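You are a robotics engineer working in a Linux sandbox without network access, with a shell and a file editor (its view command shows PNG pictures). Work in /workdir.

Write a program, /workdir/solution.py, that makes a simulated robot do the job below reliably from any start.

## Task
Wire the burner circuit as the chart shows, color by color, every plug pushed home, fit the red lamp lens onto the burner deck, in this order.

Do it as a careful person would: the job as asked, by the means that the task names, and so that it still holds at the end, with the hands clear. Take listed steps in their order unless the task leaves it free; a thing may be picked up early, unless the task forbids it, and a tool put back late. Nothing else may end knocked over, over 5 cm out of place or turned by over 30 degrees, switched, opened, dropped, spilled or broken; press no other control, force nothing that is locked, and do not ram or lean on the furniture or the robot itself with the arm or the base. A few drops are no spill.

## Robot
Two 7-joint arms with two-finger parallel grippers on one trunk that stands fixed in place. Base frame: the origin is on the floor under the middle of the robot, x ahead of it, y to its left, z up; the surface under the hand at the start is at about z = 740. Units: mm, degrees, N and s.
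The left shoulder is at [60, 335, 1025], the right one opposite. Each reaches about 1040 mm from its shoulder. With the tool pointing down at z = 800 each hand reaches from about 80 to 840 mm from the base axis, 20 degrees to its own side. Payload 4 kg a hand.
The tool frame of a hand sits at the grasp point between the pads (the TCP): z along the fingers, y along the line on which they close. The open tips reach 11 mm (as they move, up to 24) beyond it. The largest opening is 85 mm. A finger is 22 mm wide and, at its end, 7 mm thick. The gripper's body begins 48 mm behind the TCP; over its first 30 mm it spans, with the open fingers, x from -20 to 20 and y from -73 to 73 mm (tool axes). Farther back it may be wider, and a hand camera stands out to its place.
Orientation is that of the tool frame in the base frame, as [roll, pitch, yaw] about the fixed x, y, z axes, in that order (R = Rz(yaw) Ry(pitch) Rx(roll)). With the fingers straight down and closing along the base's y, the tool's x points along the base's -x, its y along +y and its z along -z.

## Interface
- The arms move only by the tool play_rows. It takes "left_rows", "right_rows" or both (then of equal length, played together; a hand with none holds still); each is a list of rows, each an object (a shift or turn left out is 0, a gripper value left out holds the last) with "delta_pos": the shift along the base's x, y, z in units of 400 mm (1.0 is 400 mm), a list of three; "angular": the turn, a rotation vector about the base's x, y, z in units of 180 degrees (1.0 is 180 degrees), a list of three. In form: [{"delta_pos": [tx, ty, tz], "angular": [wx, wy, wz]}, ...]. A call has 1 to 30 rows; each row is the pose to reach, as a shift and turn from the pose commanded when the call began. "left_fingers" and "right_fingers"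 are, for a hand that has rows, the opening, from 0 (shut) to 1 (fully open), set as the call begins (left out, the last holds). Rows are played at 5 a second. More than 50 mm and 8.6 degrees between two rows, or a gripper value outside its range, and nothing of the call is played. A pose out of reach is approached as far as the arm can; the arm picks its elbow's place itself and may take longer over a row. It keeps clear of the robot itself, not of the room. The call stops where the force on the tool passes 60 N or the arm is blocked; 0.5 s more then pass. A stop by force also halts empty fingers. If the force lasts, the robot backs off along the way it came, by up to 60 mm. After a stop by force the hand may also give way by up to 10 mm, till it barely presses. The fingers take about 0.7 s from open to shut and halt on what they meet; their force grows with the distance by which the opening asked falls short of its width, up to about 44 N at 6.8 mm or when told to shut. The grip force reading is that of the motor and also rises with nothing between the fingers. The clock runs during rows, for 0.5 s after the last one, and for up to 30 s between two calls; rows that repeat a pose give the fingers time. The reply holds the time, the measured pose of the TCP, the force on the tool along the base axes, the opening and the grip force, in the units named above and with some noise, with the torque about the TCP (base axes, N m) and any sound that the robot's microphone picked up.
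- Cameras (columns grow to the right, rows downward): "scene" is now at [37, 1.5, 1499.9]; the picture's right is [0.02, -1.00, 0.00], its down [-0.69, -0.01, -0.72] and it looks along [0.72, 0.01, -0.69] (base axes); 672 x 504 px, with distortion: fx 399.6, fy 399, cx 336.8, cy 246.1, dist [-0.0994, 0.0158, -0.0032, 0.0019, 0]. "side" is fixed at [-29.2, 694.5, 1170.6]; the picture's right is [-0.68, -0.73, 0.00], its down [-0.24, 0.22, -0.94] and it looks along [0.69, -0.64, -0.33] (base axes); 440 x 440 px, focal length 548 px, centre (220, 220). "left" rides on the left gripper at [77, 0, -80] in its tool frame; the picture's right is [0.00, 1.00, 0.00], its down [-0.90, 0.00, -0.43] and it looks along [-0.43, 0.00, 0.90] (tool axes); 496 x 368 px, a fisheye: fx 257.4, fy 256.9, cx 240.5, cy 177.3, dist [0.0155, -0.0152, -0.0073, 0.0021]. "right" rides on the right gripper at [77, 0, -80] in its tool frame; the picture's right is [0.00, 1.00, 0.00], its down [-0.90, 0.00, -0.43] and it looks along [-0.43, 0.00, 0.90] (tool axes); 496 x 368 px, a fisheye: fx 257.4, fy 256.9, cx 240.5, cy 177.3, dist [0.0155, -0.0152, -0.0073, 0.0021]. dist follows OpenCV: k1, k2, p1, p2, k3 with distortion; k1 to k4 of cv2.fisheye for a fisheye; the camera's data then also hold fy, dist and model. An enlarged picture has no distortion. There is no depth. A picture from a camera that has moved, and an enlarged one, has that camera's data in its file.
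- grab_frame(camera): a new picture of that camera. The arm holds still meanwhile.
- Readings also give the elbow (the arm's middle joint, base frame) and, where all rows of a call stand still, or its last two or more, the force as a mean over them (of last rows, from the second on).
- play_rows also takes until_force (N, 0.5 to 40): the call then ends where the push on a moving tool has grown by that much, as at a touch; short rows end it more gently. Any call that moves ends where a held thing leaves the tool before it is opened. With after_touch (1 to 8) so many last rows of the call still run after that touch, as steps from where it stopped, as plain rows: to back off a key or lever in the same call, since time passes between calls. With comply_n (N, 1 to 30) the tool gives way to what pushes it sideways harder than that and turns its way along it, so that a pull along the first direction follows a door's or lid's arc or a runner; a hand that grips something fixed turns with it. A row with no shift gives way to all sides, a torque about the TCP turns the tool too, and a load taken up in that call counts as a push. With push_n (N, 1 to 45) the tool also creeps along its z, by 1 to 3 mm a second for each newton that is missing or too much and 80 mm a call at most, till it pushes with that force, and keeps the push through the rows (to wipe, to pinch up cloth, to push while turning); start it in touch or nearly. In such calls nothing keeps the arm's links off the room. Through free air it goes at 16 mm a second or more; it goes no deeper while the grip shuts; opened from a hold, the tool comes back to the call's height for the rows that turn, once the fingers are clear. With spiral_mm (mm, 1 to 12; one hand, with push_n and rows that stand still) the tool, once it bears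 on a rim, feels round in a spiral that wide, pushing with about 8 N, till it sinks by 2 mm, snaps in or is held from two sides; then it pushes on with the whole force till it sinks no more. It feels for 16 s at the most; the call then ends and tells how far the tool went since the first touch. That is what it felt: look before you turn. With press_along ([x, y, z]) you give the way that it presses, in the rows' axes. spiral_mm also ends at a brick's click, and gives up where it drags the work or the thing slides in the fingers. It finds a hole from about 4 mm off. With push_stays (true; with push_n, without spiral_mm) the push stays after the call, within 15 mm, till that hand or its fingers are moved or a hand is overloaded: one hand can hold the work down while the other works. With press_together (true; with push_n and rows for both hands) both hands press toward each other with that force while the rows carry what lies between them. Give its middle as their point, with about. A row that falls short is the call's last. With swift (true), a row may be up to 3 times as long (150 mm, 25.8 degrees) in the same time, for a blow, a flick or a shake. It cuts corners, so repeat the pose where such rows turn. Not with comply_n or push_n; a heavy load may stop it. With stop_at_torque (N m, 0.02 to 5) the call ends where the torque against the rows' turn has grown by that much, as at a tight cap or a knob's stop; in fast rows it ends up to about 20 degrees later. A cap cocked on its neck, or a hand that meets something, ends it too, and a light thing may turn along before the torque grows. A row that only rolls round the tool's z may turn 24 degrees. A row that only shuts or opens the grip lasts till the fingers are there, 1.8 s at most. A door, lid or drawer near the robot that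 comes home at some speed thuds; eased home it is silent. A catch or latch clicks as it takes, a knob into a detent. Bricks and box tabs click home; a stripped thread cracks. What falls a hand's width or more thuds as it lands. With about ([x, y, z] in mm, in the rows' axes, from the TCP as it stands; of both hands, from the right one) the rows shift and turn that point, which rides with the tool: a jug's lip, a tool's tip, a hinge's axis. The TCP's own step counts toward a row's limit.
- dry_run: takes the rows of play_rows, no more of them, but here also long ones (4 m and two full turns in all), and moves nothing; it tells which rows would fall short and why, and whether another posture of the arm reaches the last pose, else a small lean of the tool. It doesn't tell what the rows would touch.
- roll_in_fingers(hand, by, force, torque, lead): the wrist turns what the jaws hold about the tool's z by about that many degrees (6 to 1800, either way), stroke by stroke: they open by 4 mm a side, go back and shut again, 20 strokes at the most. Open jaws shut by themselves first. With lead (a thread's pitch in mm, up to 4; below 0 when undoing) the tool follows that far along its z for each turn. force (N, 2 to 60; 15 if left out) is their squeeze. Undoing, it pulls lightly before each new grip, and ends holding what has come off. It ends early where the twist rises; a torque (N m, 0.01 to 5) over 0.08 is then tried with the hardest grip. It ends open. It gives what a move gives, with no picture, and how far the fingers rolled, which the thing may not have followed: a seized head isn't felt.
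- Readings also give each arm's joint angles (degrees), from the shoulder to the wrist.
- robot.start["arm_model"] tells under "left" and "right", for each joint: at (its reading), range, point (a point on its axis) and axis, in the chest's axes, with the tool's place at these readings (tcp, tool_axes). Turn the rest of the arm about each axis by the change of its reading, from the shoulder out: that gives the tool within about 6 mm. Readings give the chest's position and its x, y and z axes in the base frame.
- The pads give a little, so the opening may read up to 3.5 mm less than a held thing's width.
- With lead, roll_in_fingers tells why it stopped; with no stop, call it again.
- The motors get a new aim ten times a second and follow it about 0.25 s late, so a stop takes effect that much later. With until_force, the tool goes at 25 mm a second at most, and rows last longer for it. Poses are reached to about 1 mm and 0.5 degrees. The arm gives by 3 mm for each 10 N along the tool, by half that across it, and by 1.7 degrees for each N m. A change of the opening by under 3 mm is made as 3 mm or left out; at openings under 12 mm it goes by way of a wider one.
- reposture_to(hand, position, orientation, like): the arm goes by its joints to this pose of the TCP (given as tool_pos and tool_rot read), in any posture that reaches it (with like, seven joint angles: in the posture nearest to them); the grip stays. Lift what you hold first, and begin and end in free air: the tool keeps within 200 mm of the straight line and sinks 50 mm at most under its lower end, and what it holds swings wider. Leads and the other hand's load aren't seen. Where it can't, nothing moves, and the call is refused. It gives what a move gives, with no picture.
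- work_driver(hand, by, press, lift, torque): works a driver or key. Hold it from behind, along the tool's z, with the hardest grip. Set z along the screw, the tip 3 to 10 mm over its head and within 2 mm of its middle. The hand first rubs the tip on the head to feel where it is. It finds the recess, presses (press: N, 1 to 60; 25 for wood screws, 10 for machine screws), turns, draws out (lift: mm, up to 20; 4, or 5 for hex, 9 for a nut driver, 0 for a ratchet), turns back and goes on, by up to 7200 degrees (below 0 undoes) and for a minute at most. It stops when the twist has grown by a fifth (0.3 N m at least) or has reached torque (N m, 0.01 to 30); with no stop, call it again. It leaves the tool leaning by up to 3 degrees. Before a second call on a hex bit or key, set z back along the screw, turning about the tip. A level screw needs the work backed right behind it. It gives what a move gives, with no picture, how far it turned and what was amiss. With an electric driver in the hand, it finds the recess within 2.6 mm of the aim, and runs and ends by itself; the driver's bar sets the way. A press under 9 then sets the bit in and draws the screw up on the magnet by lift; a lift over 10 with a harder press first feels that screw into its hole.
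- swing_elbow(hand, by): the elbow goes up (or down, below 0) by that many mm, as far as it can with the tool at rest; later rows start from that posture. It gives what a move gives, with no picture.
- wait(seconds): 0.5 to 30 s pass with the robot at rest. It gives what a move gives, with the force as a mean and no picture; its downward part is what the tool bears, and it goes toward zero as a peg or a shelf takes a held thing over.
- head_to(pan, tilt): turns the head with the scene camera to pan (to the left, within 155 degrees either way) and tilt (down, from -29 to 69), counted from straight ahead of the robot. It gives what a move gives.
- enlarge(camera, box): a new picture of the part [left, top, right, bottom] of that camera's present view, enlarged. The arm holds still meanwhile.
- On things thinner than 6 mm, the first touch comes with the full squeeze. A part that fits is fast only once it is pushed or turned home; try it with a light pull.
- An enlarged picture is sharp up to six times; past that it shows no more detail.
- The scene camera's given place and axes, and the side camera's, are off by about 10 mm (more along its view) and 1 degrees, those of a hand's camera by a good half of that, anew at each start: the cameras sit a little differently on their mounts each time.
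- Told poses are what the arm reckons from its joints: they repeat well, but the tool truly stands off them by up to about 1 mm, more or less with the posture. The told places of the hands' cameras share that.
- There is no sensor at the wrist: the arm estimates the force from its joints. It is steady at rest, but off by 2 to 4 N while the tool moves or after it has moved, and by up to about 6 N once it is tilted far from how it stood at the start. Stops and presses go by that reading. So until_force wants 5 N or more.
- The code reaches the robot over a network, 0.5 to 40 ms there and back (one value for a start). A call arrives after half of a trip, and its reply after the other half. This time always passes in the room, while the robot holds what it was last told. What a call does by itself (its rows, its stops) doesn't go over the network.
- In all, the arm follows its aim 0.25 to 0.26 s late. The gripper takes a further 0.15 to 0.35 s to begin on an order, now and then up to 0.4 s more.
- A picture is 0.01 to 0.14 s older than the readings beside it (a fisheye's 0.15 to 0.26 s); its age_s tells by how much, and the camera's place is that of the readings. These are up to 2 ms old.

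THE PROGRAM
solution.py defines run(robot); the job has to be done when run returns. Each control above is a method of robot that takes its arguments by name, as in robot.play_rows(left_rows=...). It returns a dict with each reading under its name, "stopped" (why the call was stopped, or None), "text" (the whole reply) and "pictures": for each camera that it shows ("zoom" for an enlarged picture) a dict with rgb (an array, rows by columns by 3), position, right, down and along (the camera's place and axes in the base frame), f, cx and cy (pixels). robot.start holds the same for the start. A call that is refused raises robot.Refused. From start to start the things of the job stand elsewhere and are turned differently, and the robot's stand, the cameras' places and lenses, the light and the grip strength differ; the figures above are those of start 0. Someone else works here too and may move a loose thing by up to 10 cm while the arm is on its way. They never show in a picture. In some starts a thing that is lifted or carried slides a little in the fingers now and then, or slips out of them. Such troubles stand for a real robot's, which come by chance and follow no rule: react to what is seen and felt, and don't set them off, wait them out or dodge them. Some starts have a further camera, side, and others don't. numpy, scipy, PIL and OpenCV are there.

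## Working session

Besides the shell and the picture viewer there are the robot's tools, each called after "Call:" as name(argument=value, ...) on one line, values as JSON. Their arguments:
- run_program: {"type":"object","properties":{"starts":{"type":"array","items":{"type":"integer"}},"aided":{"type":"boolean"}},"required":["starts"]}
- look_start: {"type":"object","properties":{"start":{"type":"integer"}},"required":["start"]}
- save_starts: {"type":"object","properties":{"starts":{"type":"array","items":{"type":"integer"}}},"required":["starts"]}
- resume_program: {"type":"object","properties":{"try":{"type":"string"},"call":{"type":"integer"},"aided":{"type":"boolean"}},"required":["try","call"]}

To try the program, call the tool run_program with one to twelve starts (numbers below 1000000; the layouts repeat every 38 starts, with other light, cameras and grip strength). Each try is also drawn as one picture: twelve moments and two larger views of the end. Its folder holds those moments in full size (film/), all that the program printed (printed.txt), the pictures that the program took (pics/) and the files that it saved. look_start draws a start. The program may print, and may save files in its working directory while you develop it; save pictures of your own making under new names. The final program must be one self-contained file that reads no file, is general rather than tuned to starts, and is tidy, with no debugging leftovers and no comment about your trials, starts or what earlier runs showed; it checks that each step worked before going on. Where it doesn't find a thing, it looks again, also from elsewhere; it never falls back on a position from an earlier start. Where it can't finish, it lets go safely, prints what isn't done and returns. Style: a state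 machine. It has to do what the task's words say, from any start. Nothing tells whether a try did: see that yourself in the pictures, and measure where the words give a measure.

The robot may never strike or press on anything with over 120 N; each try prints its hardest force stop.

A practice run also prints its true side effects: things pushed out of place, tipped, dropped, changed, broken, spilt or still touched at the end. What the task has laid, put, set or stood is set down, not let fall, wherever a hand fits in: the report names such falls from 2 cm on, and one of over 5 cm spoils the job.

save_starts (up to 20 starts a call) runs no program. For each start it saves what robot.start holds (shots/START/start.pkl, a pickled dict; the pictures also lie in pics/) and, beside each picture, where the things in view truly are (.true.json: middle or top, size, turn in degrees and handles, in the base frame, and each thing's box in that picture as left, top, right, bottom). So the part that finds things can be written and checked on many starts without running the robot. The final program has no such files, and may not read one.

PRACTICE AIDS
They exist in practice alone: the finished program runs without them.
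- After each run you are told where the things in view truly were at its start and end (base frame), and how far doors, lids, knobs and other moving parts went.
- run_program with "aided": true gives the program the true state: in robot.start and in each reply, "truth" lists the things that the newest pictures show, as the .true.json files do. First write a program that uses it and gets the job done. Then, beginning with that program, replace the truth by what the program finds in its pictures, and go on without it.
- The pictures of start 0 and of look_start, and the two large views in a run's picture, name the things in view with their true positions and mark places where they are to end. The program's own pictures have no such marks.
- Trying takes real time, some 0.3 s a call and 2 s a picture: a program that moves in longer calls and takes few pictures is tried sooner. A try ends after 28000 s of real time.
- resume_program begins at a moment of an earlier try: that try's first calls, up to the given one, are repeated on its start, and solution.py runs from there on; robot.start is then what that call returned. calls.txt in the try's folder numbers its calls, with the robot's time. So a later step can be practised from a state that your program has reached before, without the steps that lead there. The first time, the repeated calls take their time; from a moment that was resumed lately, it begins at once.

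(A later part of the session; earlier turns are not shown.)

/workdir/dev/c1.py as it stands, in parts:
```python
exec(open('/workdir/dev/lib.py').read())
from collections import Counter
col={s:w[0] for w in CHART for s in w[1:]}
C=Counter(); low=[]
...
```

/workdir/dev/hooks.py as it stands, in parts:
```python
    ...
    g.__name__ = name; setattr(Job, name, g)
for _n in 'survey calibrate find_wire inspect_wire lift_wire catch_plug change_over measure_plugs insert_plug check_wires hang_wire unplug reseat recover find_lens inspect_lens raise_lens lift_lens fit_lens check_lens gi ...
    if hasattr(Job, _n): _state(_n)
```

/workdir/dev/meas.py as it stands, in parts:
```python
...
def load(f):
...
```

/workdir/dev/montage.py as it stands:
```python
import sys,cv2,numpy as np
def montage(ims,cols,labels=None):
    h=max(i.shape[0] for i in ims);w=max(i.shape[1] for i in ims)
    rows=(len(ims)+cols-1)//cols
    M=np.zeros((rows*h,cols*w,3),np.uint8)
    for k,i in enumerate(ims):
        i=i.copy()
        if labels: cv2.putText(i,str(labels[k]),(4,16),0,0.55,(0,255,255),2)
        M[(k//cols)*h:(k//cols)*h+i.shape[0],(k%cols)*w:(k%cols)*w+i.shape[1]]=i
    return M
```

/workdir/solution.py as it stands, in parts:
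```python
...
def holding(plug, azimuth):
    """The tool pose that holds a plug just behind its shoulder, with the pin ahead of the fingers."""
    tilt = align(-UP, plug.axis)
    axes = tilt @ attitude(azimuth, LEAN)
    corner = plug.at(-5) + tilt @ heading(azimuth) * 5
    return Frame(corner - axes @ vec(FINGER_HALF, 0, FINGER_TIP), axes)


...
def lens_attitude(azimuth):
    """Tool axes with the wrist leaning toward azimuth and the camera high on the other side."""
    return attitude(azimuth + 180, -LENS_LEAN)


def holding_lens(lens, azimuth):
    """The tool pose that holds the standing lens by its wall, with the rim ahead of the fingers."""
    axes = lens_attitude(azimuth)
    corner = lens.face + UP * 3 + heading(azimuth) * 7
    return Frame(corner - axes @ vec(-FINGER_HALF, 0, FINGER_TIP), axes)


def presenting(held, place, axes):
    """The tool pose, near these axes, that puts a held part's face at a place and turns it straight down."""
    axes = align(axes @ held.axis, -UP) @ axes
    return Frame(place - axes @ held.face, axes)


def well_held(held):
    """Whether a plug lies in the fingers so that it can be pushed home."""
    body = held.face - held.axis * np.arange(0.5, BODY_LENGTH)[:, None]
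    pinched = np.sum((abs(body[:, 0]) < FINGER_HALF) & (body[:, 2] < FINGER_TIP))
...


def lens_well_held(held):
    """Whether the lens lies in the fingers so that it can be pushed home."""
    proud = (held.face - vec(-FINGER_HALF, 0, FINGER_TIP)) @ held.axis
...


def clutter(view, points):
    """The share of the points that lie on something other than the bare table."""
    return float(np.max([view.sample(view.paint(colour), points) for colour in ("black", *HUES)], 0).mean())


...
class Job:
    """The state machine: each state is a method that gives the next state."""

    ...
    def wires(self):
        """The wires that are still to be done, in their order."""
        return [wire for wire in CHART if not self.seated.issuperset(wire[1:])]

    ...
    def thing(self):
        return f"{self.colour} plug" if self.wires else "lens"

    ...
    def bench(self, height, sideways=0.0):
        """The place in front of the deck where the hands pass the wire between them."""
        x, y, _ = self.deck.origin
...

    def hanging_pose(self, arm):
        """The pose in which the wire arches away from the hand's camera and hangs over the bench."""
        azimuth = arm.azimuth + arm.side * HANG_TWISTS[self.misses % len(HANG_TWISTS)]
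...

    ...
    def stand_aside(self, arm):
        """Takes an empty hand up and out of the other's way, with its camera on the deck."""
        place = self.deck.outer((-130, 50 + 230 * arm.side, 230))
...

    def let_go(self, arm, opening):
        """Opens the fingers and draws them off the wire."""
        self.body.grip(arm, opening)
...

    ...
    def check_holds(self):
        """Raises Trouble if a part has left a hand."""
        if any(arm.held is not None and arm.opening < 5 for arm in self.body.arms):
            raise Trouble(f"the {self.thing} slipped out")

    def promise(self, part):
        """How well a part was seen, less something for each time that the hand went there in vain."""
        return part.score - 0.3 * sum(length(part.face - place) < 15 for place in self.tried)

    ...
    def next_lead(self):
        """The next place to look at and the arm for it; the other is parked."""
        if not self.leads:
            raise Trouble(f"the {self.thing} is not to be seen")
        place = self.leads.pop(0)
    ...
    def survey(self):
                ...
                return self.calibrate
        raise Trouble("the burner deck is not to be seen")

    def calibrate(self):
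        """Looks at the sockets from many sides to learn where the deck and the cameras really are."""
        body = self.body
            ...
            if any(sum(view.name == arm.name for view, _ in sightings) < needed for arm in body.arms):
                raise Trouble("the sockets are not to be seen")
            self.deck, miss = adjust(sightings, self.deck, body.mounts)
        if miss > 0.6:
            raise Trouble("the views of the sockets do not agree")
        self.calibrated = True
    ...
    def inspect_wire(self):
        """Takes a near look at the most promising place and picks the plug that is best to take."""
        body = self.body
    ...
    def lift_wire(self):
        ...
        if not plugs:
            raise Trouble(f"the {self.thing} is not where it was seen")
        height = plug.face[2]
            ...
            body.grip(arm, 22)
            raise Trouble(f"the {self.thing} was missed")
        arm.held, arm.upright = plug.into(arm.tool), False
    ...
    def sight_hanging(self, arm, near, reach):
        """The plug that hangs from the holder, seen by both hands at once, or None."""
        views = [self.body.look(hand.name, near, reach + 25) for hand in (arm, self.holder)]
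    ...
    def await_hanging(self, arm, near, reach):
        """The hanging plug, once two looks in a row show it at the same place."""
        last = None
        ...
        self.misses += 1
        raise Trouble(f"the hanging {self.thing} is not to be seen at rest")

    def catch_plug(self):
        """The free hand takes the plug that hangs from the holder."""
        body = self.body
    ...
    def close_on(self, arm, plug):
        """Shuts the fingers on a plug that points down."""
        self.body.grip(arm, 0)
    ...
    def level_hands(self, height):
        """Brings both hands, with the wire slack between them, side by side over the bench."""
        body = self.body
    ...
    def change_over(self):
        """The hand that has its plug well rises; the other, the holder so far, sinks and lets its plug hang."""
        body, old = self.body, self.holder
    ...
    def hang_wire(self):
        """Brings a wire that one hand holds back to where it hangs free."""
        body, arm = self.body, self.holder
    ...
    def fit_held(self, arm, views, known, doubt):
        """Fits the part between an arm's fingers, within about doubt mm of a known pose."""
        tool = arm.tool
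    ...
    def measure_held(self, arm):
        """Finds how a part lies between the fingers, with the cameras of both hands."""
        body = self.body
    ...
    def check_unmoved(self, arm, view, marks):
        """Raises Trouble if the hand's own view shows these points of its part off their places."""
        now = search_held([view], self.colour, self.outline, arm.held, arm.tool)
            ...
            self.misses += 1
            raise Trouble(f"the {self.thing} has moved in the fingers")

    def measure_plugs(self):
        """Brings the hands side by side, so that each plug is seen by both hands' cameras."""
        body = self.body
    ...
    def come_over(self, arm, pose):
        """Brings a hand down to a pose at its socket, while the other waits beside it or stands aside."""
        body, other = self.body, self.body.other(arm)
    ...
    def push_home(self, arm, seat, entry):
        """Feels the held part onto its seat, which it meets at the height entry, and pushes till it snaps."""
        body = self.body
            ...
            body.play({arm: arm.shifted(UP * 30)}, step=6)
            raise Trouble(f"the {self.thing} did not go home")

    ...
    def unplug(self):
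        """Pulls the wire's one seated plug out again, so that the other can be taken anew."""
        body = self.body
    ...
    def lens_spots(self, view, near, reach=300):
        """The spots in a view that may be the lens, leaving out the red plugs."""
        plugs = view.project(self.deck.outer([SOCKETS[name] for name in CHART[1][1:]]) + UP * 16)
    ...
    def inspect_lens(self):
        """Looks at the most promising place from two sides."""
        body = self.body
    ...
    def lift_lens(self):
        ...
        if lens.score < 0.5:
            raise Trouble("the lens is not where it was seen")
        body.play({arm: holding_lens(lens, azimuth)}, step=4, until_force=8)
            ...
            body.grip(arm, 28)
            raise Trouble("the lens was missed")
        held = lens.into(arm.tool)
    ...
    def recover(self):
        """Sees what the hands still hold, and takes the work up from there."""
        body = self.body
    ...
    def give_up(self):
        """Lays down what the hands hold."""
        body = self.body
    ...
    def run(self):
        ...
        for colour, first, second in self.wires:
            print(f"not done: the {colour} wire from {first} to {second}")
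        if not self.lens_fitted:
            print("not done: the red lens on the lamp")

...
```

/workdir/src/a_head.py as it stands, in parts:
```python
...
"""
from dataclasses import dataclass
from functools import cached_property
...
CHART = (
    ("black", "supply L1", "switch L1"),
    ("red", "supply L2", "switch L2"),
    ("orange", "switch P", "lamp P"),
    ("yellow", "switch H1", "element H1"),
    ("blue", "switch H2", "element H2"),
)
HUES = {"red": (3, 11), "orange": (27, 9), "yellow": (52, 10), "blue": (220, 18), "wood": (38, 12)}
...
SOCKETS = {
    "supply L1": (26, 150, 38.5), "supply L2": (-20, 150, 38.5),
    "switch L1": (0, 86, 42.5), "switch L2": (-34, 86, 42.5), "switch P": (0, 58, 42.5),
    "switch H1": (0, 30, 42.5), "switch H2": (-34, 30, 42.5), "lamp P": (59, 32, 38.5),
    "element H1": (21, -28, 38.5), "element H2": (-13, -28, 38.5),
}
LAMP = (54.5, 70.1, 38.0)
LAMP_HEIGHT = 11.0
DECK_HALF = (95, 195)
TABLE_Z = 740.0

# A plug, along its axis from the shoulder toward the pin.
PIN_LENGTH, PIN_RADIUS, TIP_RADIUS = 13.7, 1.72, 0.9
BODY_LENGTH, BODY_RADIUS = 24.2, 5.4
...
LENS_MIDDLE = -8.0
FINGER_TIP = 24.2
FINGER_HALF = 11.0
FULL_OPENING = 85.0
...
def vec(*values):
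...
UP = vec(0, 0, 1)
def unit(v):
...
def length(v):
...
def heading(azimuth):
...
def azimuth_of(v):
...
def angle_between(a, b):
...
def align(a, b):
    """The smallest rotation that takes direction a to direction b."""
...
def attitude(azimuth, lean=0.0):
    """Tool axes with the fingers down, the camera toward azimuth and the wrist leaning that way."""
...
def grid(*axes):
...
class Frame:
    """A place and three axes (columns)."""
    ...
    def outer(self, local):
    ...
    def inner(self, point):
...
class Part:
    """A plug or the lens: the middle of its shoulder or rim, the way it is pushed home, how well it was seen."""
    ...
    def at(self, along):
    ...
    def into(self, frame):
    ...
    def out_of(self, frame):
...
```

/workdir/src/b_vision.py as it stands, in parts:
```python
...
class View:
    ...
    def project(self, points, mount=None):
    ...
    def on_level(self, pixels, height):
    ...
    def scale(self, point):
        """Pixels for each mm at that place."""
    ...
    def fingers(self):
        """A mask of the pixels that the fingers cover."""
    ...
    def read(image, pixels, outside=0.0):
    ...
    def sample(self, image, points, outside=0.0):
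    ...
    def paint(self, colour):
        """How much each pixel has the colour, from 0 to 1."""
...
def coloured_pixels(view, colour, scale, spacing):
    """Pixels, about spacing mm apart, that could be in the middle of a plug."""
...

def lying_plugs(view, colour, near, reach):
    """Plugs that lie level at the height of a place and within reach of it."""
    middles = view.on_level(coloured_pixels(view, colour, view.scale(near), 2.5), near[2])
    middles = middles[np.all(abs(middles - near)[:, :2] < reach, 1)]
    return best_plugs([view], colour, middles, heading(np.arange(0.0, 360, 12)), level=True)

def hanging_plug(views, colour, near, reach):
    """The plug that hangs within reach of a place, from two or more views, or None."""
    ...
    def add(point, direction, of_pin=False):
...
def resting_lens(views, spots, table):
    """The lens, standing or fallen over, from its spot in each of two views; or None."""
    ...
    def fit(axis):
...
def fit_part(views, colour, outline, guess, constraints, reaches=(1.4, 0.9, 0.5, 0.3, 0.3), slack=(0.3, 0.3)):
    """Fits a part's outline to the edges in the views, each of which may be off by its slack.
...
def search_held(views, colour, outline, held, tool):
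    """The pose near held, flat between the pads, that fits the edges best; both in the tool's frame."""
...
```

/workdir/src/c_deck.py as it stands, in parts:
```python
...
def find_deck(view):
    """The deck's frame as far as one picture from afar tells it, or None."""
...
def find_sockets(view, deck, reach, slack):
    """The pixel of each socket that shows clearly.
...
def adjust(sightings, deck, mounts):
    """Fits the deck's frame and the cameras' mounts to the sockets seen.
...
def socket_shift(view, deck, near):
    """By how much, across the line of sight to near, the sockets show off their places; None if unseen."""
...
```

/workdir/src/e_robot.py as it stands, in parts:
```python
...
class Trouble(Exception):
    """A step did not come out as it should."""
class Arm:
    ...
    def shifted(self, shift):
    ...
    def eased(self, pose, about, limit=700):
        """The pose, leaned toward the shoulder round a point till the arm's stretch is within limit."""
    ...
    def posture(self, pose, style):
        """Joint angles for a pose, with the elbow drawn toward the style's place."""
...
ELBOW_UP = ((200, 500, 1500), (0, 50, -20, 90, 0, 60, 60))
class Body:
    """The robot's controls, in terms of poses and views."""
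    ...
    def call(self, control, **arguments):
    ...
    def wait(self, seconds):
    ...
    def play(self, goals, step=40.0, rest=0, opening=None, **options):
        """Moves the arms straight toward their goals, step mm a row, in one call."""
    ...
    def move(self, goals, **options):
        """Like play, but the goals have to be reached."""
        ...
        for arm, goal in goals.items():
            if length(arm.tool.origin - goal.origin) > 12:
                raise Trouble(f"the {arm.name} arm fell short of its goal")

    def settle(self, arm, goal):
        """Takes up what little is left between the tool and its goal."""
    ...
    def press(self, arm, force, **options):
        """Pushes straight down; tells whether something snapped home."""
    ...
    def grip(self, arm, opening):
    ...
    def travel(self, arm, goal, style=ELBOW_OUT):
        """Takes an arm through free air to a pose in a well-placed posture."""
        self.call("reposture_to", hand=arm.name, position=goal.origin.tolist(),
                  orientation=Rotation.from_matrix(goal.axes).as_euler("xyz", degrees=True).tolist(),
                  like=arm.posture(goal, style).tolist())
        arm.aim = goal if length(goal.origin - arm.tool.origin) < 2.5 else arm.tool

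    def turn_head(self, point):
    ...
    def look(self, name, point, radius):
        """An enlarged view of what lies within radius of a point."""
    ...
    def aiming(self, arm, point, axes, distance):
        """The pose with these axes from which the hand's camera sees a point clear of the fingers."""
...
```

```bash
cd /workdir && rm -rf src_v2 && cp -r src src_v2 && python - <<'E'
import re
def sub(path, old, new, count=1):
    s=open(path).read()
    assert old in s, (path, old[:60])
    open(path,'w').write(s.replace(old,new,count))
H='src/a_head.py'; V='src/b_vision.py'; R='src/e_robot.py'; J='src/f_job.py'
sub(H,'from dataclasses import dataclass','from collections import Counter\nfrom dataclasses import dataclass')
sub(H,'TABLE_Z = 740.0\n','TABLE_Z = 740.0\n# The corners of the free table round the deck, in the deck\'s frame.\nWORK_AREA = ((-255, -485), (300, 440))\n')
sub(V,'''def lying_plugs(view, colour, near, reach):
    """Plugs that lie level at the height of a place and within reach of it."""
    middles = view.on_level(coloured_pixels(view, colour, view.scale(near), 2.5), near[2])
    middles = middles[np.all(abs(middles - near)[:, :2] < reach, 1)]
''','''def lying_plugs(view, colour, near, reach, admits):
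    """Plugs that lie level at the height of near, within reach of it and at places that admits lets through."""
    middles = view.on_level(coloured_pixels(view, colour, view.scale(near), 2.5), near[2])
    middles = middles[np.all(abs(middles - near) < reach, 1) & admits(middles)]
''')
sub(R,'''            if length(arm.tool.origin - goal.origin) > 12:
''','''            if length(arm.tool.origin - goal.origin) > 12 or abs(arm.tool.axes - goal.axes).max() > 0.15:
''')
sub(R,'''        """Takes an arm through free air to a pose in a well-placed posture."""
        self.call("reposture_to", hand=arm.name, position=goal.origin.tolist(),
                  orientation=Rotation.from_matrix(goal.axes).as_euler("xyz", degrees=True).tolist(),
                  like=arm.posture(goal, style).tolist())
        arm.aim = goal if length(goal.origin - arm.tool.origin) < 2.5 else arm.tool
''','''        """Takes an arm through free air to a pose, in a well-placed posture if there is a way to it."""
        try:
            self.call("reposture_to", hand=arm.name, position=goal.origin.tolist(),
                      orientation=Rotation.from_matrix(goal.axes).as_euler("xyz", degrees=True).tolist(),
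                      like=arm.posture(goal, style).tolist())
        except Trouble:
            self.play({arm: goal}, step=25)
        arm.aim = goal if length(goal.origin - arm.tool.origin) < 2.5 else arm.tool
''')
E
cat > src/f_job.py <<'E'


# ---------------------------------------------------------------- holds

LEAN = 35
LENS_LEAN = 24
TURN_OVER = 68
HANG_HEIGHT = 1080
HANG_DROP = 220
# Ways to hold a hanging wire, tried in turn: by how much the wrist is twisted inward and raised.
HANG_WAYS = ((0, 0), (0, 18), (25, 18), (-12, 8))
# Toward which side of the deck the wrist leans over a socket, so that the hand clears the plugs already in.
LEAN_TOWARD = {"supply L1": 145, "supply L2": 145, "switch P": 190, "switch H1": 180, "switch H2": 175}


def holding(plug, azimuth):
    """The tool pose that holds a plug just behind its shoulder, with the pin ahead of the fingers.

    Where the pin points toward the hand, the wrist leans further, to keep off the wire.
    """
    tilt = align(-UP, plug.axis)
    axes = tilt @ attitude(azimuth, np.clip(LEAN + 86 - angle_between(plug.axis, heading(azimuth)), LEAN, 43))
    corner = plug.at(-5) + tilt @ heading(azimuth) * 5
    return Frame(corner - axes @ vec(FINGER_HALF, 0, FINGER_TIP), axes)


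USUAL_HOLD = Part(np.zeros(3), -UP).into(holding(Part(np.zeros(3), -UP), 180))


def lens_attitude(azimuth, lean=LENS_LEAN):
    """Tool axes with the wrist leaning toward azimuth and the camera high on the other side."""
    return attitude(azimuth + 180, -lean)


def holding_lens(lens, azimuth):
    """The tool pose that holds the standing lens by its wall, with the rim ahead of the fingers."""
    axes = lens_attitude(azimuth)
    corner = lens.face + UP * 3 + heading(azimuth) * 7
    return Frame(corner - axes @ vec(-FINGER_HALF, 0, FINGER_TIP), axes)


def presenting(held, place, axes):
    """The tool pose, near these axes, that puts a held part's face at a place and turns it straight down."""
    axes = align(axes @ held.axis, -UP) @ axes
    return Frame(place - axes @ held.face, axes)


def fingertips(pose, half_width):
    """Points round the fingers' ends."""
    return pose.outer(grid((-FINGER_HALF, FINGER_HALF), np.linspace(-half_width, half_width, 4), (FINGER_TIP,)))


def well_held(held):
    """Whether a plug lies in the fingers so that it can be pushed home."""
    body = held.face - held.axis * np.arange(0.5, BODY_LENGTH)[:, None]
    pinched = np.sum((abs(body[:, 0]) < FINGER_HALF) & (body[:, 2] < FINGER_TIP))
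    proud = (held.face - vec(FINGER_HALF, 0, FINGER_TIP)) @ held.axis
    return pinched >= 9 and proud > 1.2 and 20 < np.degrees(np.arctan2(held.axis[0], held.axis[2])) < 47


def lens_well_held(held):
    """Whether the lens lies in the fingers so that it can be pushed home."""
    proud = (held.face - vec(-FINGER_HALF, 0, FINGER_TIP)) @ held.axis
    return 0.5 < proud < 8 and 12 < np.degrees(np.arctan2(-held.axis[0], held.axis[2])) < 38


def clutter(view, points):
    """The share of the points that lie on something other than the bare table."""
    return float(np.max([view.sample(view.paint(colour), points, 1.0) for colour in ("black", *HUES)], 0).mean())


# ---------------------------------------------------------------- the job

# Places on the table, in the deck's frame, to look at from afar and from near by.
FAR_LOOKS = ((0, 310), (0, -310), (-170, 0))
NEAR_LOOKS = ((0, 300), (0, -300), (-180, 270), (-180, -270), (-180, 0), (160, 300), (160, -300), (0, 0))
PATIENCE = 14


class Job:
    """The state machine: each state is a method that gives the next state."""

    def __init__(self, robot):
        self.body = Body(robot)
        self.deck = None
        self.calibrated = False
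        self.seated = set()
        self.lens_fitted = False
        self.leads = []
        self.tried = []
        self.target = None
        self.holder = None
        self.failures = Counter()

    # -- progress and places

    @property
    def wires(self):
        """The wires that are still to be done, in their order."""
        return [wire for wire in CHART if not self.seated.issuperset(wire[1:])]

    @property
    def half_plugged(self):
        return bool(self.wires) and not self.seated.isdisjoint(self.wires[0][1:])

    @property
    def busy(self):
        return [arm for arm in self.body.arms if arm.held is not None]

    @property
    def colour(self):
        return self.wires[0][0] if self.wires else "red"

    @property
    def thing(self):
        return f"{self.colour} plug" if self.wires else "lens"

    @property
    def outline(self):
        return plug_outline if self.wires else lens_outline

    def socket_name(self, arm):
        return self.wires[0][1 if arm.side > 0 else 2]

    def socket(self, arm):
        return self.deck.outer(SOCKETS[self.socket_name(arm)])

    def lean_over(self, arm):
        return LEAN_TOWARD.get(self.socket_name(arm), arm.azimuth) + azimuth_of(self.deck.axes[:, 0])

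    def room(self, points):
        """How far the points are outside the deck's outline."""
        return np.max(abs(self.deck.inner(points)[..., :2]) - DECK_HALF, axis=-1)

    def in_reach(self, points):
        """Which points are over the table and not behind the deck, where the chart stands."""
        local = self.deck.inner(points)[..., :2]
        behind = (local[..., 0] > DECK_HALF[0] + 30) & (abs(local[..., 1]) < DECK_HALF[1] - 30)
        return np.all((local > WORK_AREA[0]) & (local < WORK_AREA[1]), -1) & ~behind

    def bench(self, height, sideways=0.0):
        """The place in front of the deck where the hands pass the wire between them."""
        x, y, _ = self.deck.origin
        return vec(max(x - 170, 370), max(y - 140, -180) + sideways, height)

    def hanging_pose(self, arm):
        """The pose in which the wire arches away from the hand's camera and hangs over the bench."""
        twist, raised = HANG_WAYS[self.failures["catch_plug"] % len(HANG_WAYS)]
        azimuth = arm.azimuth + arm.side * twist
        axes = attitude(azimuth, (12 if arm.upright else 30) - raised)
        return Frame(self.bench(HANG_HEIGHT) + heading(azimuth) * 55 - axes[:, 2] * 22, axes)

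    # -- small moves

    def rise(self, arm, height):
        if arm.aim.origin[2] < height - 10:
            high = vec(*arm.aim.origin[:2], height)
            self.body.play({arm: arm.eased(Frame(high, arm.aim.axes), high, 722)}, step=25)

    def hover(self, arm, pose, opening):
        """Brings a hand from high over the table down to a pose."""
        if angle_between(arm.aim.axes[:, 0], pose.axes[:, 0]) > 90:
            high = vec(*pose.origin[:2], max(arm.aim.origin[2], 900))
            self.body.travel(arm, arm.eased(Frame(high, pose.axes), high), ELBOW_UP)
        self.body.play({arm: Frame(pose.origin + UP * 40, pose.axes)}, step=25, opening=opening)
        self.body.move({arm: pose}, step=5, rest=2, until_force=10)

    def park(self, arm):
        pose = Frame(vec(380, 440 * arm.side, 1020), attitude(arm.azimuth, 30))
        if length(arm.tool.origin - pose.origin) > 20:
            self.rise(arm, 960)
            self.body.travel(arm, pose)

    def stand_aside(self, arm):
        """Takes an empty hand up and out of the other's way, with its camera on the deck."""
        place = self.deck.outer((-130, 50 + 230 * arm.side, 230))
        self.rise(arm, place[2] - 10)
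        self.body.play({arm: Frame(place, attitude(arm.azimuth, LEAN))})

    def let_go(self, arm, opening):
        """Opens the fingers and draws them off the wire."""
        self.body.grip(arm, opening)
        arm.held = None
        away = unit(arm.aim.axes[:, 0] * [1, 1, 0])
        self.body.play({arm: arm.shifted(away * 50 - arm.aim.axes[:, 2] * 50)}, step=15)

    def set_down(self, arm, place, trail=0.0):
        """Lowers what a hand holds onto a place, coming from trail mm to its side, and leaves it there."""
        body, axes = self.body, arm.aim.axes
        low = vec(*place[:2], self.deck.origin[2] + 10)
        self.rise(arm, 900)
        body.play({arm: Frame(vec(low[0], low[1] + trail, arm.aim.origin[2]), axes)}, step=25)
        body.play({arm: Frame(low + UP * 70, axes)}, step=20)
        body.play({arm: Frame(low, axes)}, step=3, until_force=6)
        body.grip(arm, 34)
        arm.held = None
        body.play({arm: arm.shifted(UP * 40)}, step=8)

    def clear_place(self):
        """The barest patch of table in front of the deck."""
        middle = self.deck.outer((-175, 0, 0))
        self.body.turn_head(middle)
        view = self.body.look("scene", middle, 260)
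        patch = grid(np.arange(-48, 49, 3), np.arange(-90, 91, 3), (0,))
        places = self.deck.outer(grid((-170,), np.arange(-160, 161, 20), (0,)))
        return min(places, key=lambda place: clutter(view, place + patch) + length(place - middle) / 1e5)

    def check_holds(self):
        """Raises Trouble if a part has left a hand."""
        if any(arm.opening < 5 for arm in self.busy):
            raise Trouble(f"the {self.thing} slipped out")

    def promise(self, part):
        """How well a part was seen, less something for each time that the hand went there in vain."""
        return part.score - 0.3 * sum(length(part.face - place) < 15 for place in self.tried)

    def scan(self, find, height):
        """The places that most likely hold what find(view, middle, reach) looks for, then all the others."""
        body = self.body
        for arm in body.arms:
            self.park(arm)
        found = []
        for place in FAR_LOOKS:
            middle = self.deck.outer((*place, height))
            body.turn_head(middle)
            found += find(body.look("scene", middle, 240), middle, 330)
        likely = [vec(*part.at(-12)[:2], middle[2]) for part in sorted(found, key=self.promise, reverse=True)[:4]]
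        return likely + [self.deck.outer((*place, height)) for place in NEAR_LOOKS]

    def next_lead(self):
        """The next place to look at and the arm for it; the other is parked."""
        if not self.leads:
            self.tried = []
            raise Trouble(f"the {self.thing} is not to be seen")
        place = self.leads.pop(0)
        arm = self.body.left if place[1] > self.deck.origin[1] else self.body.right
        self.park(self.body.other(arm))
        self.rise(arm, 900)
        return place, arm

    def overlooking(self, arm, place, axes, distance):
        """A pose for a look at a place on the table that keeps the hand off the chart and the plugs."""
        x, y, z = self.deck.inner(place)
        target = self.deck.outer((min(x, 50), y, z + 70 * (self.room(place) < 0)))
        return arm.eased(self.body.aiming(arm, target, axes, distance), target, 680)

    # -- the deck

    def survey(self):
        body = self.body
        for arm in body.arms:
            self.park(arm)
        for sideways in (0, 150, -150):
            middle = vec(580, sideways, TABLE_Z)
            body.turn_head(middle)
            self.deck = find_deck(body.look("scene", middle, 380))
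            if self.deck is not None:
                return self.calibrate
        raise Trouble("the burner deck is not to be seen")

    def calibrate(self):
        """Looks at the sockets from many sides to learn where the deck and the cameras really are."""
        body = self.body
        middle = self.deck.outer((5, 60, 40))
        views = [body.look("scene", middle, 130)]
        for arm in body.arms:
            for index, (swing, lean, distance) in enumerate(
                    ((0, 20, 260), (-10, 36, 200), (10, 30, 190), (45, 30, 220), (45, 8, 220))):
                pose = body.aiming(arm, middle, attitude(arm.azimuth + swing * arm.side, lean), distance)
                pose = arm.eased(pose, middle)
                if index == 0:
                    body.travel(arm, pose)
                body.play({arm: pose}, rest=2, opening=0)
                views.append(body.look(arm.name, middle, 115))
            self.park(arm)
        for reach, slack, needed in ((35, 4.0, 1), (20, 3.0, 2), (3, 1.5, 3), (1, 1.0, 3)):
            sightings = [(view, find_sockets(view, self.deck, reach, slack)) for view in views]
            sightings = [(view, seen) for view, seen in sightings if len(seen) >= 6]
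            if any(sum(view.name == arm.name for view, _ in sightings) < needed for arm in body.arms):
                raise Trouble("the sockets are not to be seen")
            self.deck, miss = adjust(sightings, self.deck, body.mounts)
        if miss > 0.6:
            raise Trouble("the views of the sockets do not agree")
        self.calibrated = True
        return self.find_wire

    # -- a wire from the table into the hands

    def loose_plugs(self, view, near, reach):
        return lying_plugs(view, self.colour, near, reach,
                           lambda places: self.in_reach(places) & (self.room(places) > 0))

    def find_wire(self):
        self.leads = self.scan(self.loose_plugs, BODY_RADIUS)
        return self.inspect_wire

    def inspect_wire(self):
        """Takes a near look at the most promising place and picks the plug that is best to take."""
        body = self.body
        place, arm = self.next_lead()
        body.travel(arm, self.overlooking(arm, place, attitude(180 + 90 * arm.side), 250), ELBOW_UP)
        body.grip(arm, 22)
        view = body.look(arm.name, place, 130)
        plugs = self.loose_plugs(view, place, 150)[:2]
        plugs = [plug for plug in plugs if plug.score > max(0.65, plugs[0].score - 0.2) and self.promise(plug) > 0.2]
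        if not plugs:
            return self.inspect_wire

        def cost(plug):
            across = np.cross(UP, plug.axis)
            prints = grid(np.arange(-24, 1, 2), (-19, -16, -13, -10, 10, 13, 16, 19))
            points = plug.face + prints[:, :1] * plug.axis + prints[:, 1:] * across - UP * 3
            stretch = arm.stretch(Frame(plug.at(-12) + UP * 20, attitude(0)))
            return 4 * clutter(view, points) + max(stretch - 690, 0) / 120 + stretch / 2000 - self.promise(plug)

        self.holder, self.target = arm, min(plugs, key=cost)
        return self.grasp_wire

    def grasp_wire(self):
        body, arm, plug = self.body, self.holder, self.target

        def grasp(plug):
            middle = plug.at(-12)
            pose = arm.eased(Frame(middle + UP * (FINGER_TIP - 4.2), attitude(azimuth_of(plug.axis))), middle, 722)
            return Frame(pose.origin + UP * (middle[2] - 4.4 - fingertips(pose, 15)[:, 2].min()), pose.axes)

        self.tried.append(plug.face)
        pose = grasp(plug)
        self.hover(arm, Frame(pose.origin - pose.axes[:, 2] * 30, pose.axes), 22)
        view = body.look(arm.name, plug.at(-10), 45)
        plugs = [other for other in self.loose_plugs(view, plug.at(-12), 12) if other.score > 0.6]
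        if not plugs:
            raise Trouble(f"the {self.thing} is not where it was seen")
        height = plug.face[2]
        plug = fit_part([view], self.colour, plug_outline, plugs[0],
                        lambda fit: vec((fit.face[2] - height) / 0.5, fit.axis[2] / 0.02))
        self.straddle(arm, grasp(plug), plug.axis * [1, 1, 0])
        body.grip(arm, 0)
        if not 9 < arm.opening < 11.8:
            body.grip(arm, 22)
            raise Trouble(f"the {self.thing} was missed")
        arm.held, arm.upright = plug.into(arm.tool), False
        return self.lift_wire

    def straddle(self, arm, pose, ahead):
        """Brings the open fingers down to a pose round a lying plug.

        If they land on something, they come down ahead of the plug instead and shove their way back along it.
        """
        body = self.body
        for distance in (0, 20, 38):
            landing = pose.origin + ahead * distance
            if distance and self.room(fingertips(Frame(landing, pose.axes), 18)).min() < 0:
                break
            body.move({arm: Frame(landing + UP * 13, pose.axes)}, step=10)
            body.play({arm: Frame(landing, pose.axes)}, step=3, until_force=8)
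            short = arm.tool.origin[2] - landing[2]
            if short < 3.5:
                if distance:
                    body.play({arm: Frame(pose.origin + UP * (short + 0.7), pose.axes)}, step=3, until_force=10)
                return
            body.play({arm: Frame(landing + UP * 13, pose.axes)}, step=5)
        raise Trouble(f"there is no room for the fingers round the {self.thing}")

    def lift_wire(self):
        body, arm = self.body, self.holder
        start = arm.aim.origin
        body.play({arm: arm.eased(arm.shifted(UP * 50), start + UP * 50, 715)}, step=15)
        high = vec(min(start[0], 720), start[1], HANG_HEIGHT)
        body.play({arm: arm.eased(Frame(high, arm.tool.axes), high, 700)}, step=18)
        self.check_holds()
        front = vec(self.bench(0)[0], high[1], HANG_HEIGHT + 20)
        body.play({arm: Frame(front, arm.tool.axes)}, step=30)
        self.check_holds()
        body.travel(arm, self.hanging_pose(arm))
        return self.catch_plug

    def sight_hanging(self, arm, near, reach):
        """The plug that hangs from the holder, seen by both hands at once, or None."""
        views = [self.body.look(hand.name, near, reach + 25) for hand in (arm, self.holder)]
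        guess = hanging_plug(views, self.colour, near, reach)
        if guess is None or guess.score < 0.55:
            return None
        plug = fit_part(views, self.colour, plug_outline, guess, lambda fit: (fit.face - guess.face) / 4,
                        (2.0, 1.4, 0.9, 0.5, 0.3))
        return plug if plug.score > 0.3 and angle_between(plug.axis, -UP) < 40 else None

    def await_hanging(self, arm, near, reach):
        """The hanging plug, once two looks in a row show it at the same place."""
        last = None
        for attempt in range(10):
            self.check_holds()
            plug = self.sight_hanging(arm, near, reach) if last is None else self.sight_hanging(arm, last.at(-12), 30)
            if plug is not None and last is not None and length(plug.at(-12) - last.at(-12)) < 1.5 + 0.2 * attempt:
                return plug
            if plug is None and last is None and attempt >= 2:
                break
            last = plug
            self.body.wait(0.5 + 0.25 * (attempt % 3))
        raise Trouble(f"the hanging {self.thing} is not to be seen at rest")

    def catch_plug(self):
        """The free hand takes the plug that hangs from the holder."""
        body = self.body
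        arm = body.other(self.holder)
        near = self.bench(HANG_HEIGHT - HANG_DROP)
        self.check_holds()
        body.move({arm: body.aiming(arm, near, attitude(arm.azimuth, LEAN), 240)}, rest=3, opening=FULL_OPENING)
        plug = self.await_hanging(arm, near, 95)
        back = unit(heading(arm.azimuth) + 0.4 * UP)
        for _ in range(3):
            pose, last = holding(plug, arm.azimuth), plug
            body.move({arm: Frame(pose.origin + back * 24, pose.axes)}, step=25, rest=2, opening=45)
            plug = self.await_hanging(arm, plug.at(-12), 30)
            if length(plug.at(-12) - last.at(-12)) < 5:
                break
        body.move({arm: holding(plug, arm.azimuth)}, step=10, rest=1, opening=32)
        self.close_on(arm, plug)
        return self.measure_plugs if self.holder.upright else self.change_over

    def close_on(self, arm, plug):
        """Shuts the fingers on a plug that points down."""
        self.body.grip(arm, 0)
        if not 8.5 < arm.opening < 12.5:
            self.let_go(arm, 28)
            raise Trouble(f"the {self.thing} was missed")
        held = plug.into(arm.tool)
        arm.held, arm.upright = Part(held.face * [1, 0, 1], unit(held.axis * [1, 0, 1])), True

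    def level_hands(self, height):
        """Brings both hands, with the wire slack between them, side by side over the bench."""
        body = self.body
        high, low = sorted(body.arms, key=lambda arm: -arm.tool.origin[2])
        if high.tool.origin[2] > low.tool.origin[2] + 120:
            aside = vec(0, high.side, 0)
            body.move({high: high.shifted(aside * 40 - UP * 100), low: low.shifted(UP * 90 - aside * 60)}, step=25)
        body.move({arm: Frame(self.bench(height, 70 * arm.side), attitude(arm.azimuth, 30)) for arm in body.arms},
                  step=25)

    def change_over(self):
        """The hand that has its plug well rises; the other, the holder so far, sinks and lets its plug hang."""
        body, old = self.body, self.holder
        new = body.other(old)
        self.level_hands(HANG_HEIGHT - 80)
        self.check_holds()
        body.move({old: Frame(self.bench(HANG_HEIGHT - 160, 60 * old.side), old.aim.axes),
                   new: self.hanging_pose(new)}, step=25, rest=1)
        self.check_holds()
        self.let_go(old, 45)
        self.holder = new
        return self.catch_plug

    def hang_wire(self):
        """Brings a wire that one hand holds back to where it hangs free."""
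        body, arm = self.body, self.holder
        free = body.other(arm)
        body.play({free: free.shifted(heading(free.azimuth) * 70 + UP * 40)}, step=25)
        self.park(free)
        self.rise(arm, self.hanging_pose(arm).origin[2])
        self.check_holds()
        body.travel(arm, self.hanging_pose(arm))
        return self.lay_wire if self.failures["catch_plug"] >= len(HANG_WAYS) else self.catch_plug

    def lay_wire(self):
        """Lays the wire down, to take it anew."""
        self.set_down(self.holder, self.clear_place(), trail=130 * self.holder.side)
        self.failures["catch_plug"] = 0
        return self.find_wire

    # -- parts between the fingers

    def fit_held(self, arm, views, known, doubt):
        """Fits the part between an arm's fingers, within about doubt mm of a known pose."""
        tool = arm.tool

        def constraints(fit):
            local = fit.into(tool)
            return np.concatenate([(local.face - known.face) / vec(doubt, 0.6, doubt),
                                   (local.axis - known.axis) / vec(doubt / 30, 0.02, doubt / 30)])

        reaches = np.geomspace(max(0.6 * doubt, 0.6), 0.3, 5)
        return fit_part(views, self.colour, self.outline, known.out_of(tool), constraints, reaches, (0.1, 0.8)).into(tool)

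    def measure_held(self, arm):
        """Finds how a part lies between the fingers, with the cameras of both hands."""
        body = self.body
        part = arm.held.out_of(arm.tool)
        views = [body.look(arm.name, part.at(-9), 38), body.look(body.other(arm).name, part.face, 34)]
        arm.held = self.fit_held(arm, views, search_held(views, self.colour, self.outline, arm.held, arm.tool), 2.0)

    def check_unmoved(self, arm, view, marks):
        """Raises Trouble if the hand's own view shows these points of its part off their places."""
        same = self.fit_held(arm, [view], arm.held, 0.2)
        if same.score < 0.65:
            now = search_held([view], self.colour, self.outline, arm.held, arm.tool)
            before, after = (arm.tool.outer([part.at(along) for along in marks]) for part in (arm.held, now))
            if abs(view.project(after) - view.project(before)).max() > 1.3 * view.scale(before[0]):
                raise Trouble(f"the {self.thing} has moved in the fingers")
        arm.held = same

    def measure_plugs(self):
        """Brings the hands side by side, so that each plug is seen by both hands' cameras."""
        body, busy = self.body, self.busy
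        if len(busy) == 2 and abs(body.left.tool.origin[2] - body.right.tool.origin[2]) > 120:
            self.level_hands(HANG_HEIGHT - 100)
        if len(busy) == 2 and body.left.tool.origin[0] < self.bench(0)[0] + 40:
            middle = self.bench(900)
        else:
            middle = (self.socket(body.left) + self.socket(body.right)) / 2 + vec(-50, -30, 120)
        middle = middle + UP * 10 * (self.failures["insert_plug"] % 3)
        goals = {arm: presenting(arm.held if arm in busy and well_held(arm.held) else USUAL_HOLD,
                                 middle + vec(0, 48 * arm.side, 0), attitude(arm.azimuth, LEAN)) for arm in body.arms}
        body.move({arm: Frame(vec(*arm.aim.origin[:2], goals[arm].origin[2]), arm.aim.axes) for arm in body.arms},
                  step=25)
        body.move(goals, step=25, rest=3)
        self.check_holds()
        for arm in busy:
            self.measure_held(arm)
        for arm in busy:
            if not well_held(arm.held):
                arm.upright = False
                raise Trouble(f"the {self.thing} lies badly in the fingers")
        return self.insert_plug

    # -- into the sockets

    def come_over(self, arm, pose):
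        """Brings a hand down to a pose at its socket, while the other waits beside it or stands aside."""
        body, other = self.body, self.body.other(arm)
        if other.held is None:
            self.stand_aside(other)
        for shift in (vec(-30, 0, 90), vec(0, 0, 0)):
            goals = {arm: Frame(pose.origin + shift, pose.axes)}
            if other.held is not None:
                beside = self.socket(arm) + vec(-30, 150 * other.side, 90 + shift[2] / 4)
                goals[other] = presenting(USUAL_HOLD, beside, attitude(other.azimuth, LEAN))
            body.move(goals, step=25, rest=2)
            self.check_holds()

    def push_home(self, arm, seat, entry):
        """Feels the held part onto its seat, which it meets at the height entry, and pushes till it snaps."""
        body = self.body

        def entered():
            return (arm.held.out_of(arm.tool).face - seat)[2] < entry - 3.5

        snapped = body.press(arm, 7)
        if not entered():
            snapped = body.press(arm, 9, spiral_mm=3)
        for force in (18, 28, 37, 45):
            if not snapped and entered():
                snapped = body.press(arm, force)
        body.press(arm, 2)
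        if not snapped:
            body.play({arm: arm.shifted(UP * 30)}, step=6)
            raise Trouble(f"the {self.thing} did not go home")

    def insert_plug(self):
        body, arm = self.body, self.busy[0]
        socket, axes = self.socket(arm), attitude(self.lean_over(arm), LEAN)
        self.come_over(arm, presenting(arm.held, socket + UP * 28, axes))
        view = body.look(arm.name, socket + UP * 22, 55)
        self.check_unmoved(arm, view, (0, -BODY_LENGTH))
        shift = socket_shift(view, self.deck, socket)
        socket = socket + (0 if shift is None else shift)
        pose = presenting(arm.held, socket + UP * (PIN_LENGTH + 2), axes)
        body.move({arm: pose}, step=6, rest=1)
        body.settle(arm, pose)
        self.push_home(arm, socket, PIN_LENGTH)
        self.seated.add(self.socket_name(arm))
        self.let_go(arm, 20)
        self.stand_aside(arm)
        return self.insert_plug if self.busy else self.check_work

    def unplug(self):
        """Pulls the wire's one seated plug out again, so that the other can be taken anew."""
        body = self.body
        arm = next(arm for arm in body.arms if self.socket_name(arm) in self.seated)
        other = body.other(arm)
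        plug, azimuth = Part(self.socket(arm), -UP), self.lean_over(arm)
        pose = holding(plug, azimuth)
        self.stand_aside(arm)
        body.grip(arm, 22)
        self.come_over(arm, Frame(pose.origin + heading(azimuth) * 28 + UP * 14, pose.axes))
        body.play({arm: pose}, step=4, until_force=12)
        self.close_on(arm, plug)
        body.play({arm: arm.shifted(UP * 40)}, step=3)
        self.seated.discard(self.socket_name(arm))
        body.play({arm: arm.shifted(UP * 70)}, step=15)
        self.check_holds()
        self.holder = arm if other.held is None else other
        return self.hang_wire if other.held is None else self.change_over

    def check_work(self):
        """Looks from three sides whether all that has been fitted is still in its place."""
        body = self.body
        middle = self.deck.outer((10, 60, 50))
        for arm in body.arms:
            self.stand_aside(arm)
        body.turn_head(middle)
        views = [body.look(name, middle, 115) for name in ("scene", "left", "right")]

        def shows(colour, foot, height):
            points = self.deck.outer(foot + grid((0,), (0,), np.arange(3, height, 2)))
            return max(view.sample(view.paint(colour), points).mean() for view in views) > 0.35

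        empty = Counter(name for view in views for name in find_sockets(view, self.deck, 2.0, 0.8))
        out = {name for colour, *names in CHART for name in names
               if name in self.seated and (empty[name] >= 2 or not shows(colour, SOCKETS[name], 28))}
        if out:
            self.seated -= out
            raise Trouble(f"no plug is in {' and '.join(sorted(out))} any more")
        if self.lens_fitted and not shows("red", LAMP, 16):
            self.lens_fitted = False
            raise Trouble("the lens is not on the lamp any more")
        self.failures.clear()
        self.tried = []
        return self.find_wire if self.wires else self.finish if self.lens_fitted else self.find_lens

    # -- the lens

    def lens_spots(self, view, near, reach):
        """The spots in a view that may be the lens, leaving out the red plugs."""
        plugs = view.project(self.deck.outer([SOCKETS[name] for name in CHART[1][1:]]) + UP * 16)
        return [spot for spot in lens_spots(view, near, reach) if self.in_reach(spot.face)
                and np.linalg.norm(plugs - view.project(spot.at(LENS_MIDDLE)), axis=1).min() > 22 * view.scale(near)]

    def find_lens(self):
        self.leads = self.scan(self.lens_spots, -LENS_MIDDLE)
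        return self.inspect_lens

    def inspect_lens(self):
        """Looks at the most promising place from two sides."""
        body = self.body
        place, arm = self.next_lead()
        views, places = [], []
        for lean, distance in ((LENS_LEAN, 270), (-15, 260)):
            pose = self.overlooking(arm, place, lens_attitude(arm.azimuth, lean), distance)
            if not views:
                body.travel(arm, pose)
            body.move({arm: pose}, rest=2, opening=30)
            spots = self.lens_spots(body.look(arm.name, place, 130), place, 60 if views else 150)
            if not spots:
                return self.inspect_lens
            place = spots[0].at(LENS_MIDDLE)
            places.append(place)
            views.append(body.look(arm.name, place, 40))
        lens = resting_lens(views, places, self.deck.origin[2])
        if lens is None:
            return self.inspect_lens
        self.holder, self.target = arm, lens
        self.tried.append(lens.face)
        return self.lift_lens if angle_between(lens.axis, -UP) < 20 else self.turn_lens

    def take_lens(self, arm, grasp):
        """Shuts the fingers on the lens, after a last look, in the pose that grasp(lens) gives."""
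        body, seen = self.body, self.target
        pose = grasp(seen)
        self.hover(arm, Frame(pose.origin + UP * 35, pose.axes), 28)
        view = body.look(arm.name, seen.at(LENS_MIDDLE), 30)
        doubt = vec(0.01, 0.01, 0.01) if abs(seen.axis[2]) > 0.5 else vec(0.2, 0.2, 0.02)
        lens = fit_part([view], "red", lens_outline, seen,
                        lambda fit: np.append((fit.axis - seen.axis) / doubt, (fit.face - seen.face)[2] / 0.3))
        if lens.score < 0.5:
            raise Trouble("the lens is not where it was seen")
        body.play({arm: grasp(lens)}, step=4, until_force=8)
        body.grip(arm, 0)
        if not 12 < arm.opening < 18:
            body.grip(arm, 28)
            raise Trouble("the lens was missed")
        held = lens.into(arm.tool)
        arm.held = Part(held.face * [1, 0, 1], unit(held.axis * [1, 0, 1]))

    def free_azimuth(self, grasp):
        """The azimuth, near to the holder's own, at which grasp(lens, azimuth) keeps the fingers off the deck."""
        def cost(azimuth):
            room = self.room(fingertips(grasp(self.target, azimuth), 22)).min()
            return np.clip(5 - room, 0, 30) + abs(azimuth - 180 + 20 * self.holder.side) / 100

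        return min(range(90, 271, 10), key=cost)

    def turn_lens(self):
        """Takes a lens that has fallen over and sets it down turned by a quarter toward standing."""
        body, arm = self.body, self.holder
        lying = abs(self.target.axis[2]) < 0.5

        def grasp(lens, azimuth):
            azimuth = azimuth_of(-lens.axis) if lying else azimuth
            middle = lens.at(LENS_MIDDLE)
            return Frame(middle + heading(azimuth) * 5 + UP * (FINGER_TIP - 6.5), attitude(azimuth))

        azimuth = self.free_azimuth(grasp)
        self.take_lens(arm, lambda lens: grasp(lens, azimuth))
        self.rise(arm, 900)
        self.check_holds()
        place = self.clear_place()
        body.travel(arm, Frame(vec(*place[:2], 900), lens_attitude(180 - 75 * arm.side, TURN_OVER)))
        self.check_holds()
        self.set_down(arm, place)
        self.rise(arm, 900)
        if self.failures["turn_lens"] >= 3:
            raise Trouble("the lens does not stand")
        self.failures["turn_lens"] += 1
        return self.find_lens

    def lift_lens(self):
        azimuth = self.free_azimuth(holding_lens)
        self.take_lens(self.holder, lambda lens: holding_lens(lens, azimuth))
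        return self.fit_lens

    def fit_lens(self):
        body, arm = self.body, self.holder
        other = body.other(arm)
        lamp, axes = self.deck.outer(LAMP), lens_attitude(180 - 12 * arm.side)
        above = lamp + vec(-20, 0, 160)
        self.rise(arm, above[2] + 25)
        self.check_holds()
        self.rise(other, above[2] + 25)
        body.move({arm: presenting(arm.held, above, axes),
                   other: presenting(USUAL_HOLD, above + vec(0, 100 * other.side, 0), attitude(other.azimuth, LEAN))},
                  step=25, rest=3)
        self.check_holds()
        self.measure_held(arm)
        self.stand_aside(other)
        if not lens_well_held(arm.held):
            self.park(other)
            self.set_down(arm, self.clear_place())
            raise Trouble("the lens lies badly in the fingers")

        def over(shift):
            return presenting(arm.held, lamp + UP * (LAMP_HEIGHT + 1.3) + shift, axes)

        # The lens comes down beside the lamp and circles close over it, so that no wire stays under its rim.
        body.move({arm: over(vec(-16, 0, 30))}, step=15)
        self.check_holds()
        body.play({arm: over(vec(-16, 0, 0))}, step=4, until_force=8)
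        for azimuth in (0, 90, 180, 270, 0):
            body.play({arm: over(heading(azimuth) * 4.5)}, step=4)
        body.move({arm: over(0)}, step=4, rest=1)
        body.settle(arm, over(0))
        self.check_holds()
        self.check_unmoved(arm, body.look(arm.name, lamp + UP * 20, 30), (LENS_MIDDLE,))
        self.push_home(arm, lamp, LAMP_HEIGHT)
        self.lens_fitted = True
        body.grip(arm, 23)
        arm.held = None
        body.play({arm: arm.shifted(UP * 25)}, step=6)
        body.play({arm: arm.shifted(-arm.aim.axes[:, 2] * 130)}, step=12)
        return self.check_work

    # -- trouble and the end

    def recover(self):
        """Sees what the hands still hold, and takes the work up from there."""
        if not self.calibrated:
            return self.survey
        slipped = [arm for arm in self.busy if arm.opening < 5]
        for arm in slipped:
            arm.held = None
        busy = self.busy
        for arm in slipped:
            if arm.opening > 1.5 and not busy and not self.half_plugged:
                self.set_down(arm, self.clear_place(), trail=130 * arm.side)
            self.let_go(arm, 30)
        if not self.wires:
            return self.check_work if self.lens_fitted else self.fit_lens if busy else self.find_lens
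        flat = [arm for arm in busy if not arm.upright]
        if self.half_plugged:
            return self.measure_plugs if busy and not flat else self.unplug
        if not busy:
            return self.find_wire
        self.holder = (flat or busy)[0]
        return self.hang_wire if len(busy) == 1 else self.change_over if flat else self.measure_plugs

    def give_up(self):
        """Lays down what the hands hold."""
        busy = self.busy
        if len(busy) == 2:
            self.level_hands(900)
            self.let_go(busy.pop(), 45)
        for arm in busy:
            self.park(self.body.other(arm))
            self.set_down(arm, self.deck.outer((-75, -30, 0)) if self.half_plugged else self.clear_place())
        return self.finish

    def finish(self):
        for arm in self.body.arms:
            self.body.grip(arm, 30)
            self.park(arm)

    def run(self):
        state, best, setbacks = self.survey, 0, 0
        while state is not None:
            try:
                state = state()
            except (Trouble, ValueError, IndexError, cv2.error) as trouble:
                print(trouble)
                self.failures[state.__name__] += 1
                setbacks = setbacks + 1 if len(self.seated) <= best else 1
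                best = max(best, len(self.seated))
                if setbacks <= PATIENCE:
                    state = self.recover
                else:
                    state = self.give_up if setbacks == PATIENCE + 1 else self.finish if state != self.finish else None
        for colour, first, second in self.wires:
            print(f"not done: the {colour} wire from {first} to {second}")
        if not self.lens_fitted:
            print("not done: the red lens on the lamp")


def run(robot):
    Job(robot).run()
E
sed -i "s/inspect_wire lift_wire/inspect_wire grasp_wire lay_wire check_work turn_lens lift_wire/" dev/hooks.py; ./build.sh; tail -c 300 src/c_deck.py | tail -3; head -3 src/e_robot.py; python - <<'E'
import json,glob
seen=set()
for f in sorted(glob.glob('/workdir/shots/*/pics/*scene*.true.json'))[:2]:
    d=json.load(open(f)); print(f, type(d), list(d)[:5] if isinstance(d,dict) else [t['name'] for t in d])
E
```

```text
    return least_squares(residuals, np.zeros(3), loss="soft_l1", max_nfev=10).x


# ---------------------------------------------------------------- the robot

/workdir/shots/0/pics/000_scene.true.json <class 'dict'> ['time_s', 'things']
/workdir/shots/1/pics/000_scene.true.json <class 'dict'> ['time_s', 'things']
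```

```bash
cd /workdir && python - <<'E'
exec(open('/workdir/dev/lib.py').read())
d=json.load(open('/workdir/shots/7/pics/000_scene.true.json'))
print([t['name'] for t in d['things']])
ims=[];lab=[]
for s in range(38):
    d=json.load(open(f'/workdir/shots/{s}/pics/000_scene.true.json'))
    c=[t for t in d['things'] if 'chart' in t['name'] and 'burner' in t['name'].lower() or t['name']=='wiring chart']
    if not c: c=[t for t in d['things'] if 'chart' in t['name']]
    I=cv2.imread(f'/workdir/shots/{s}/pics/000_scene.png')
    if not c: continue
    l,t,r,b=[int(x) for x in c[0]['box']]
    ims.append(cv2.resize(I[max(t,0):b,max(l,0):r],(200,160),interpolation=cv2.INTER_CUBIC));lab.append(str(s))
print(len(ims))
if ims: cv2.imwrite('/workdir/view/a.png',montage(ims,8,lab))
E
```

```text
['black wire', 'black bullet plug', 'black bullet plug', 'red wire', 'red bullet plug', 'red bullet plug', 'orange wire', 'orange bullet plug', 'orange bullet plug', 'yellow wire', 'yellow bullet plug', 'yellow bullet plug', 'blue wire', 'blue bullet plug', 'blue bullet plug', 'burner deck']
0
```

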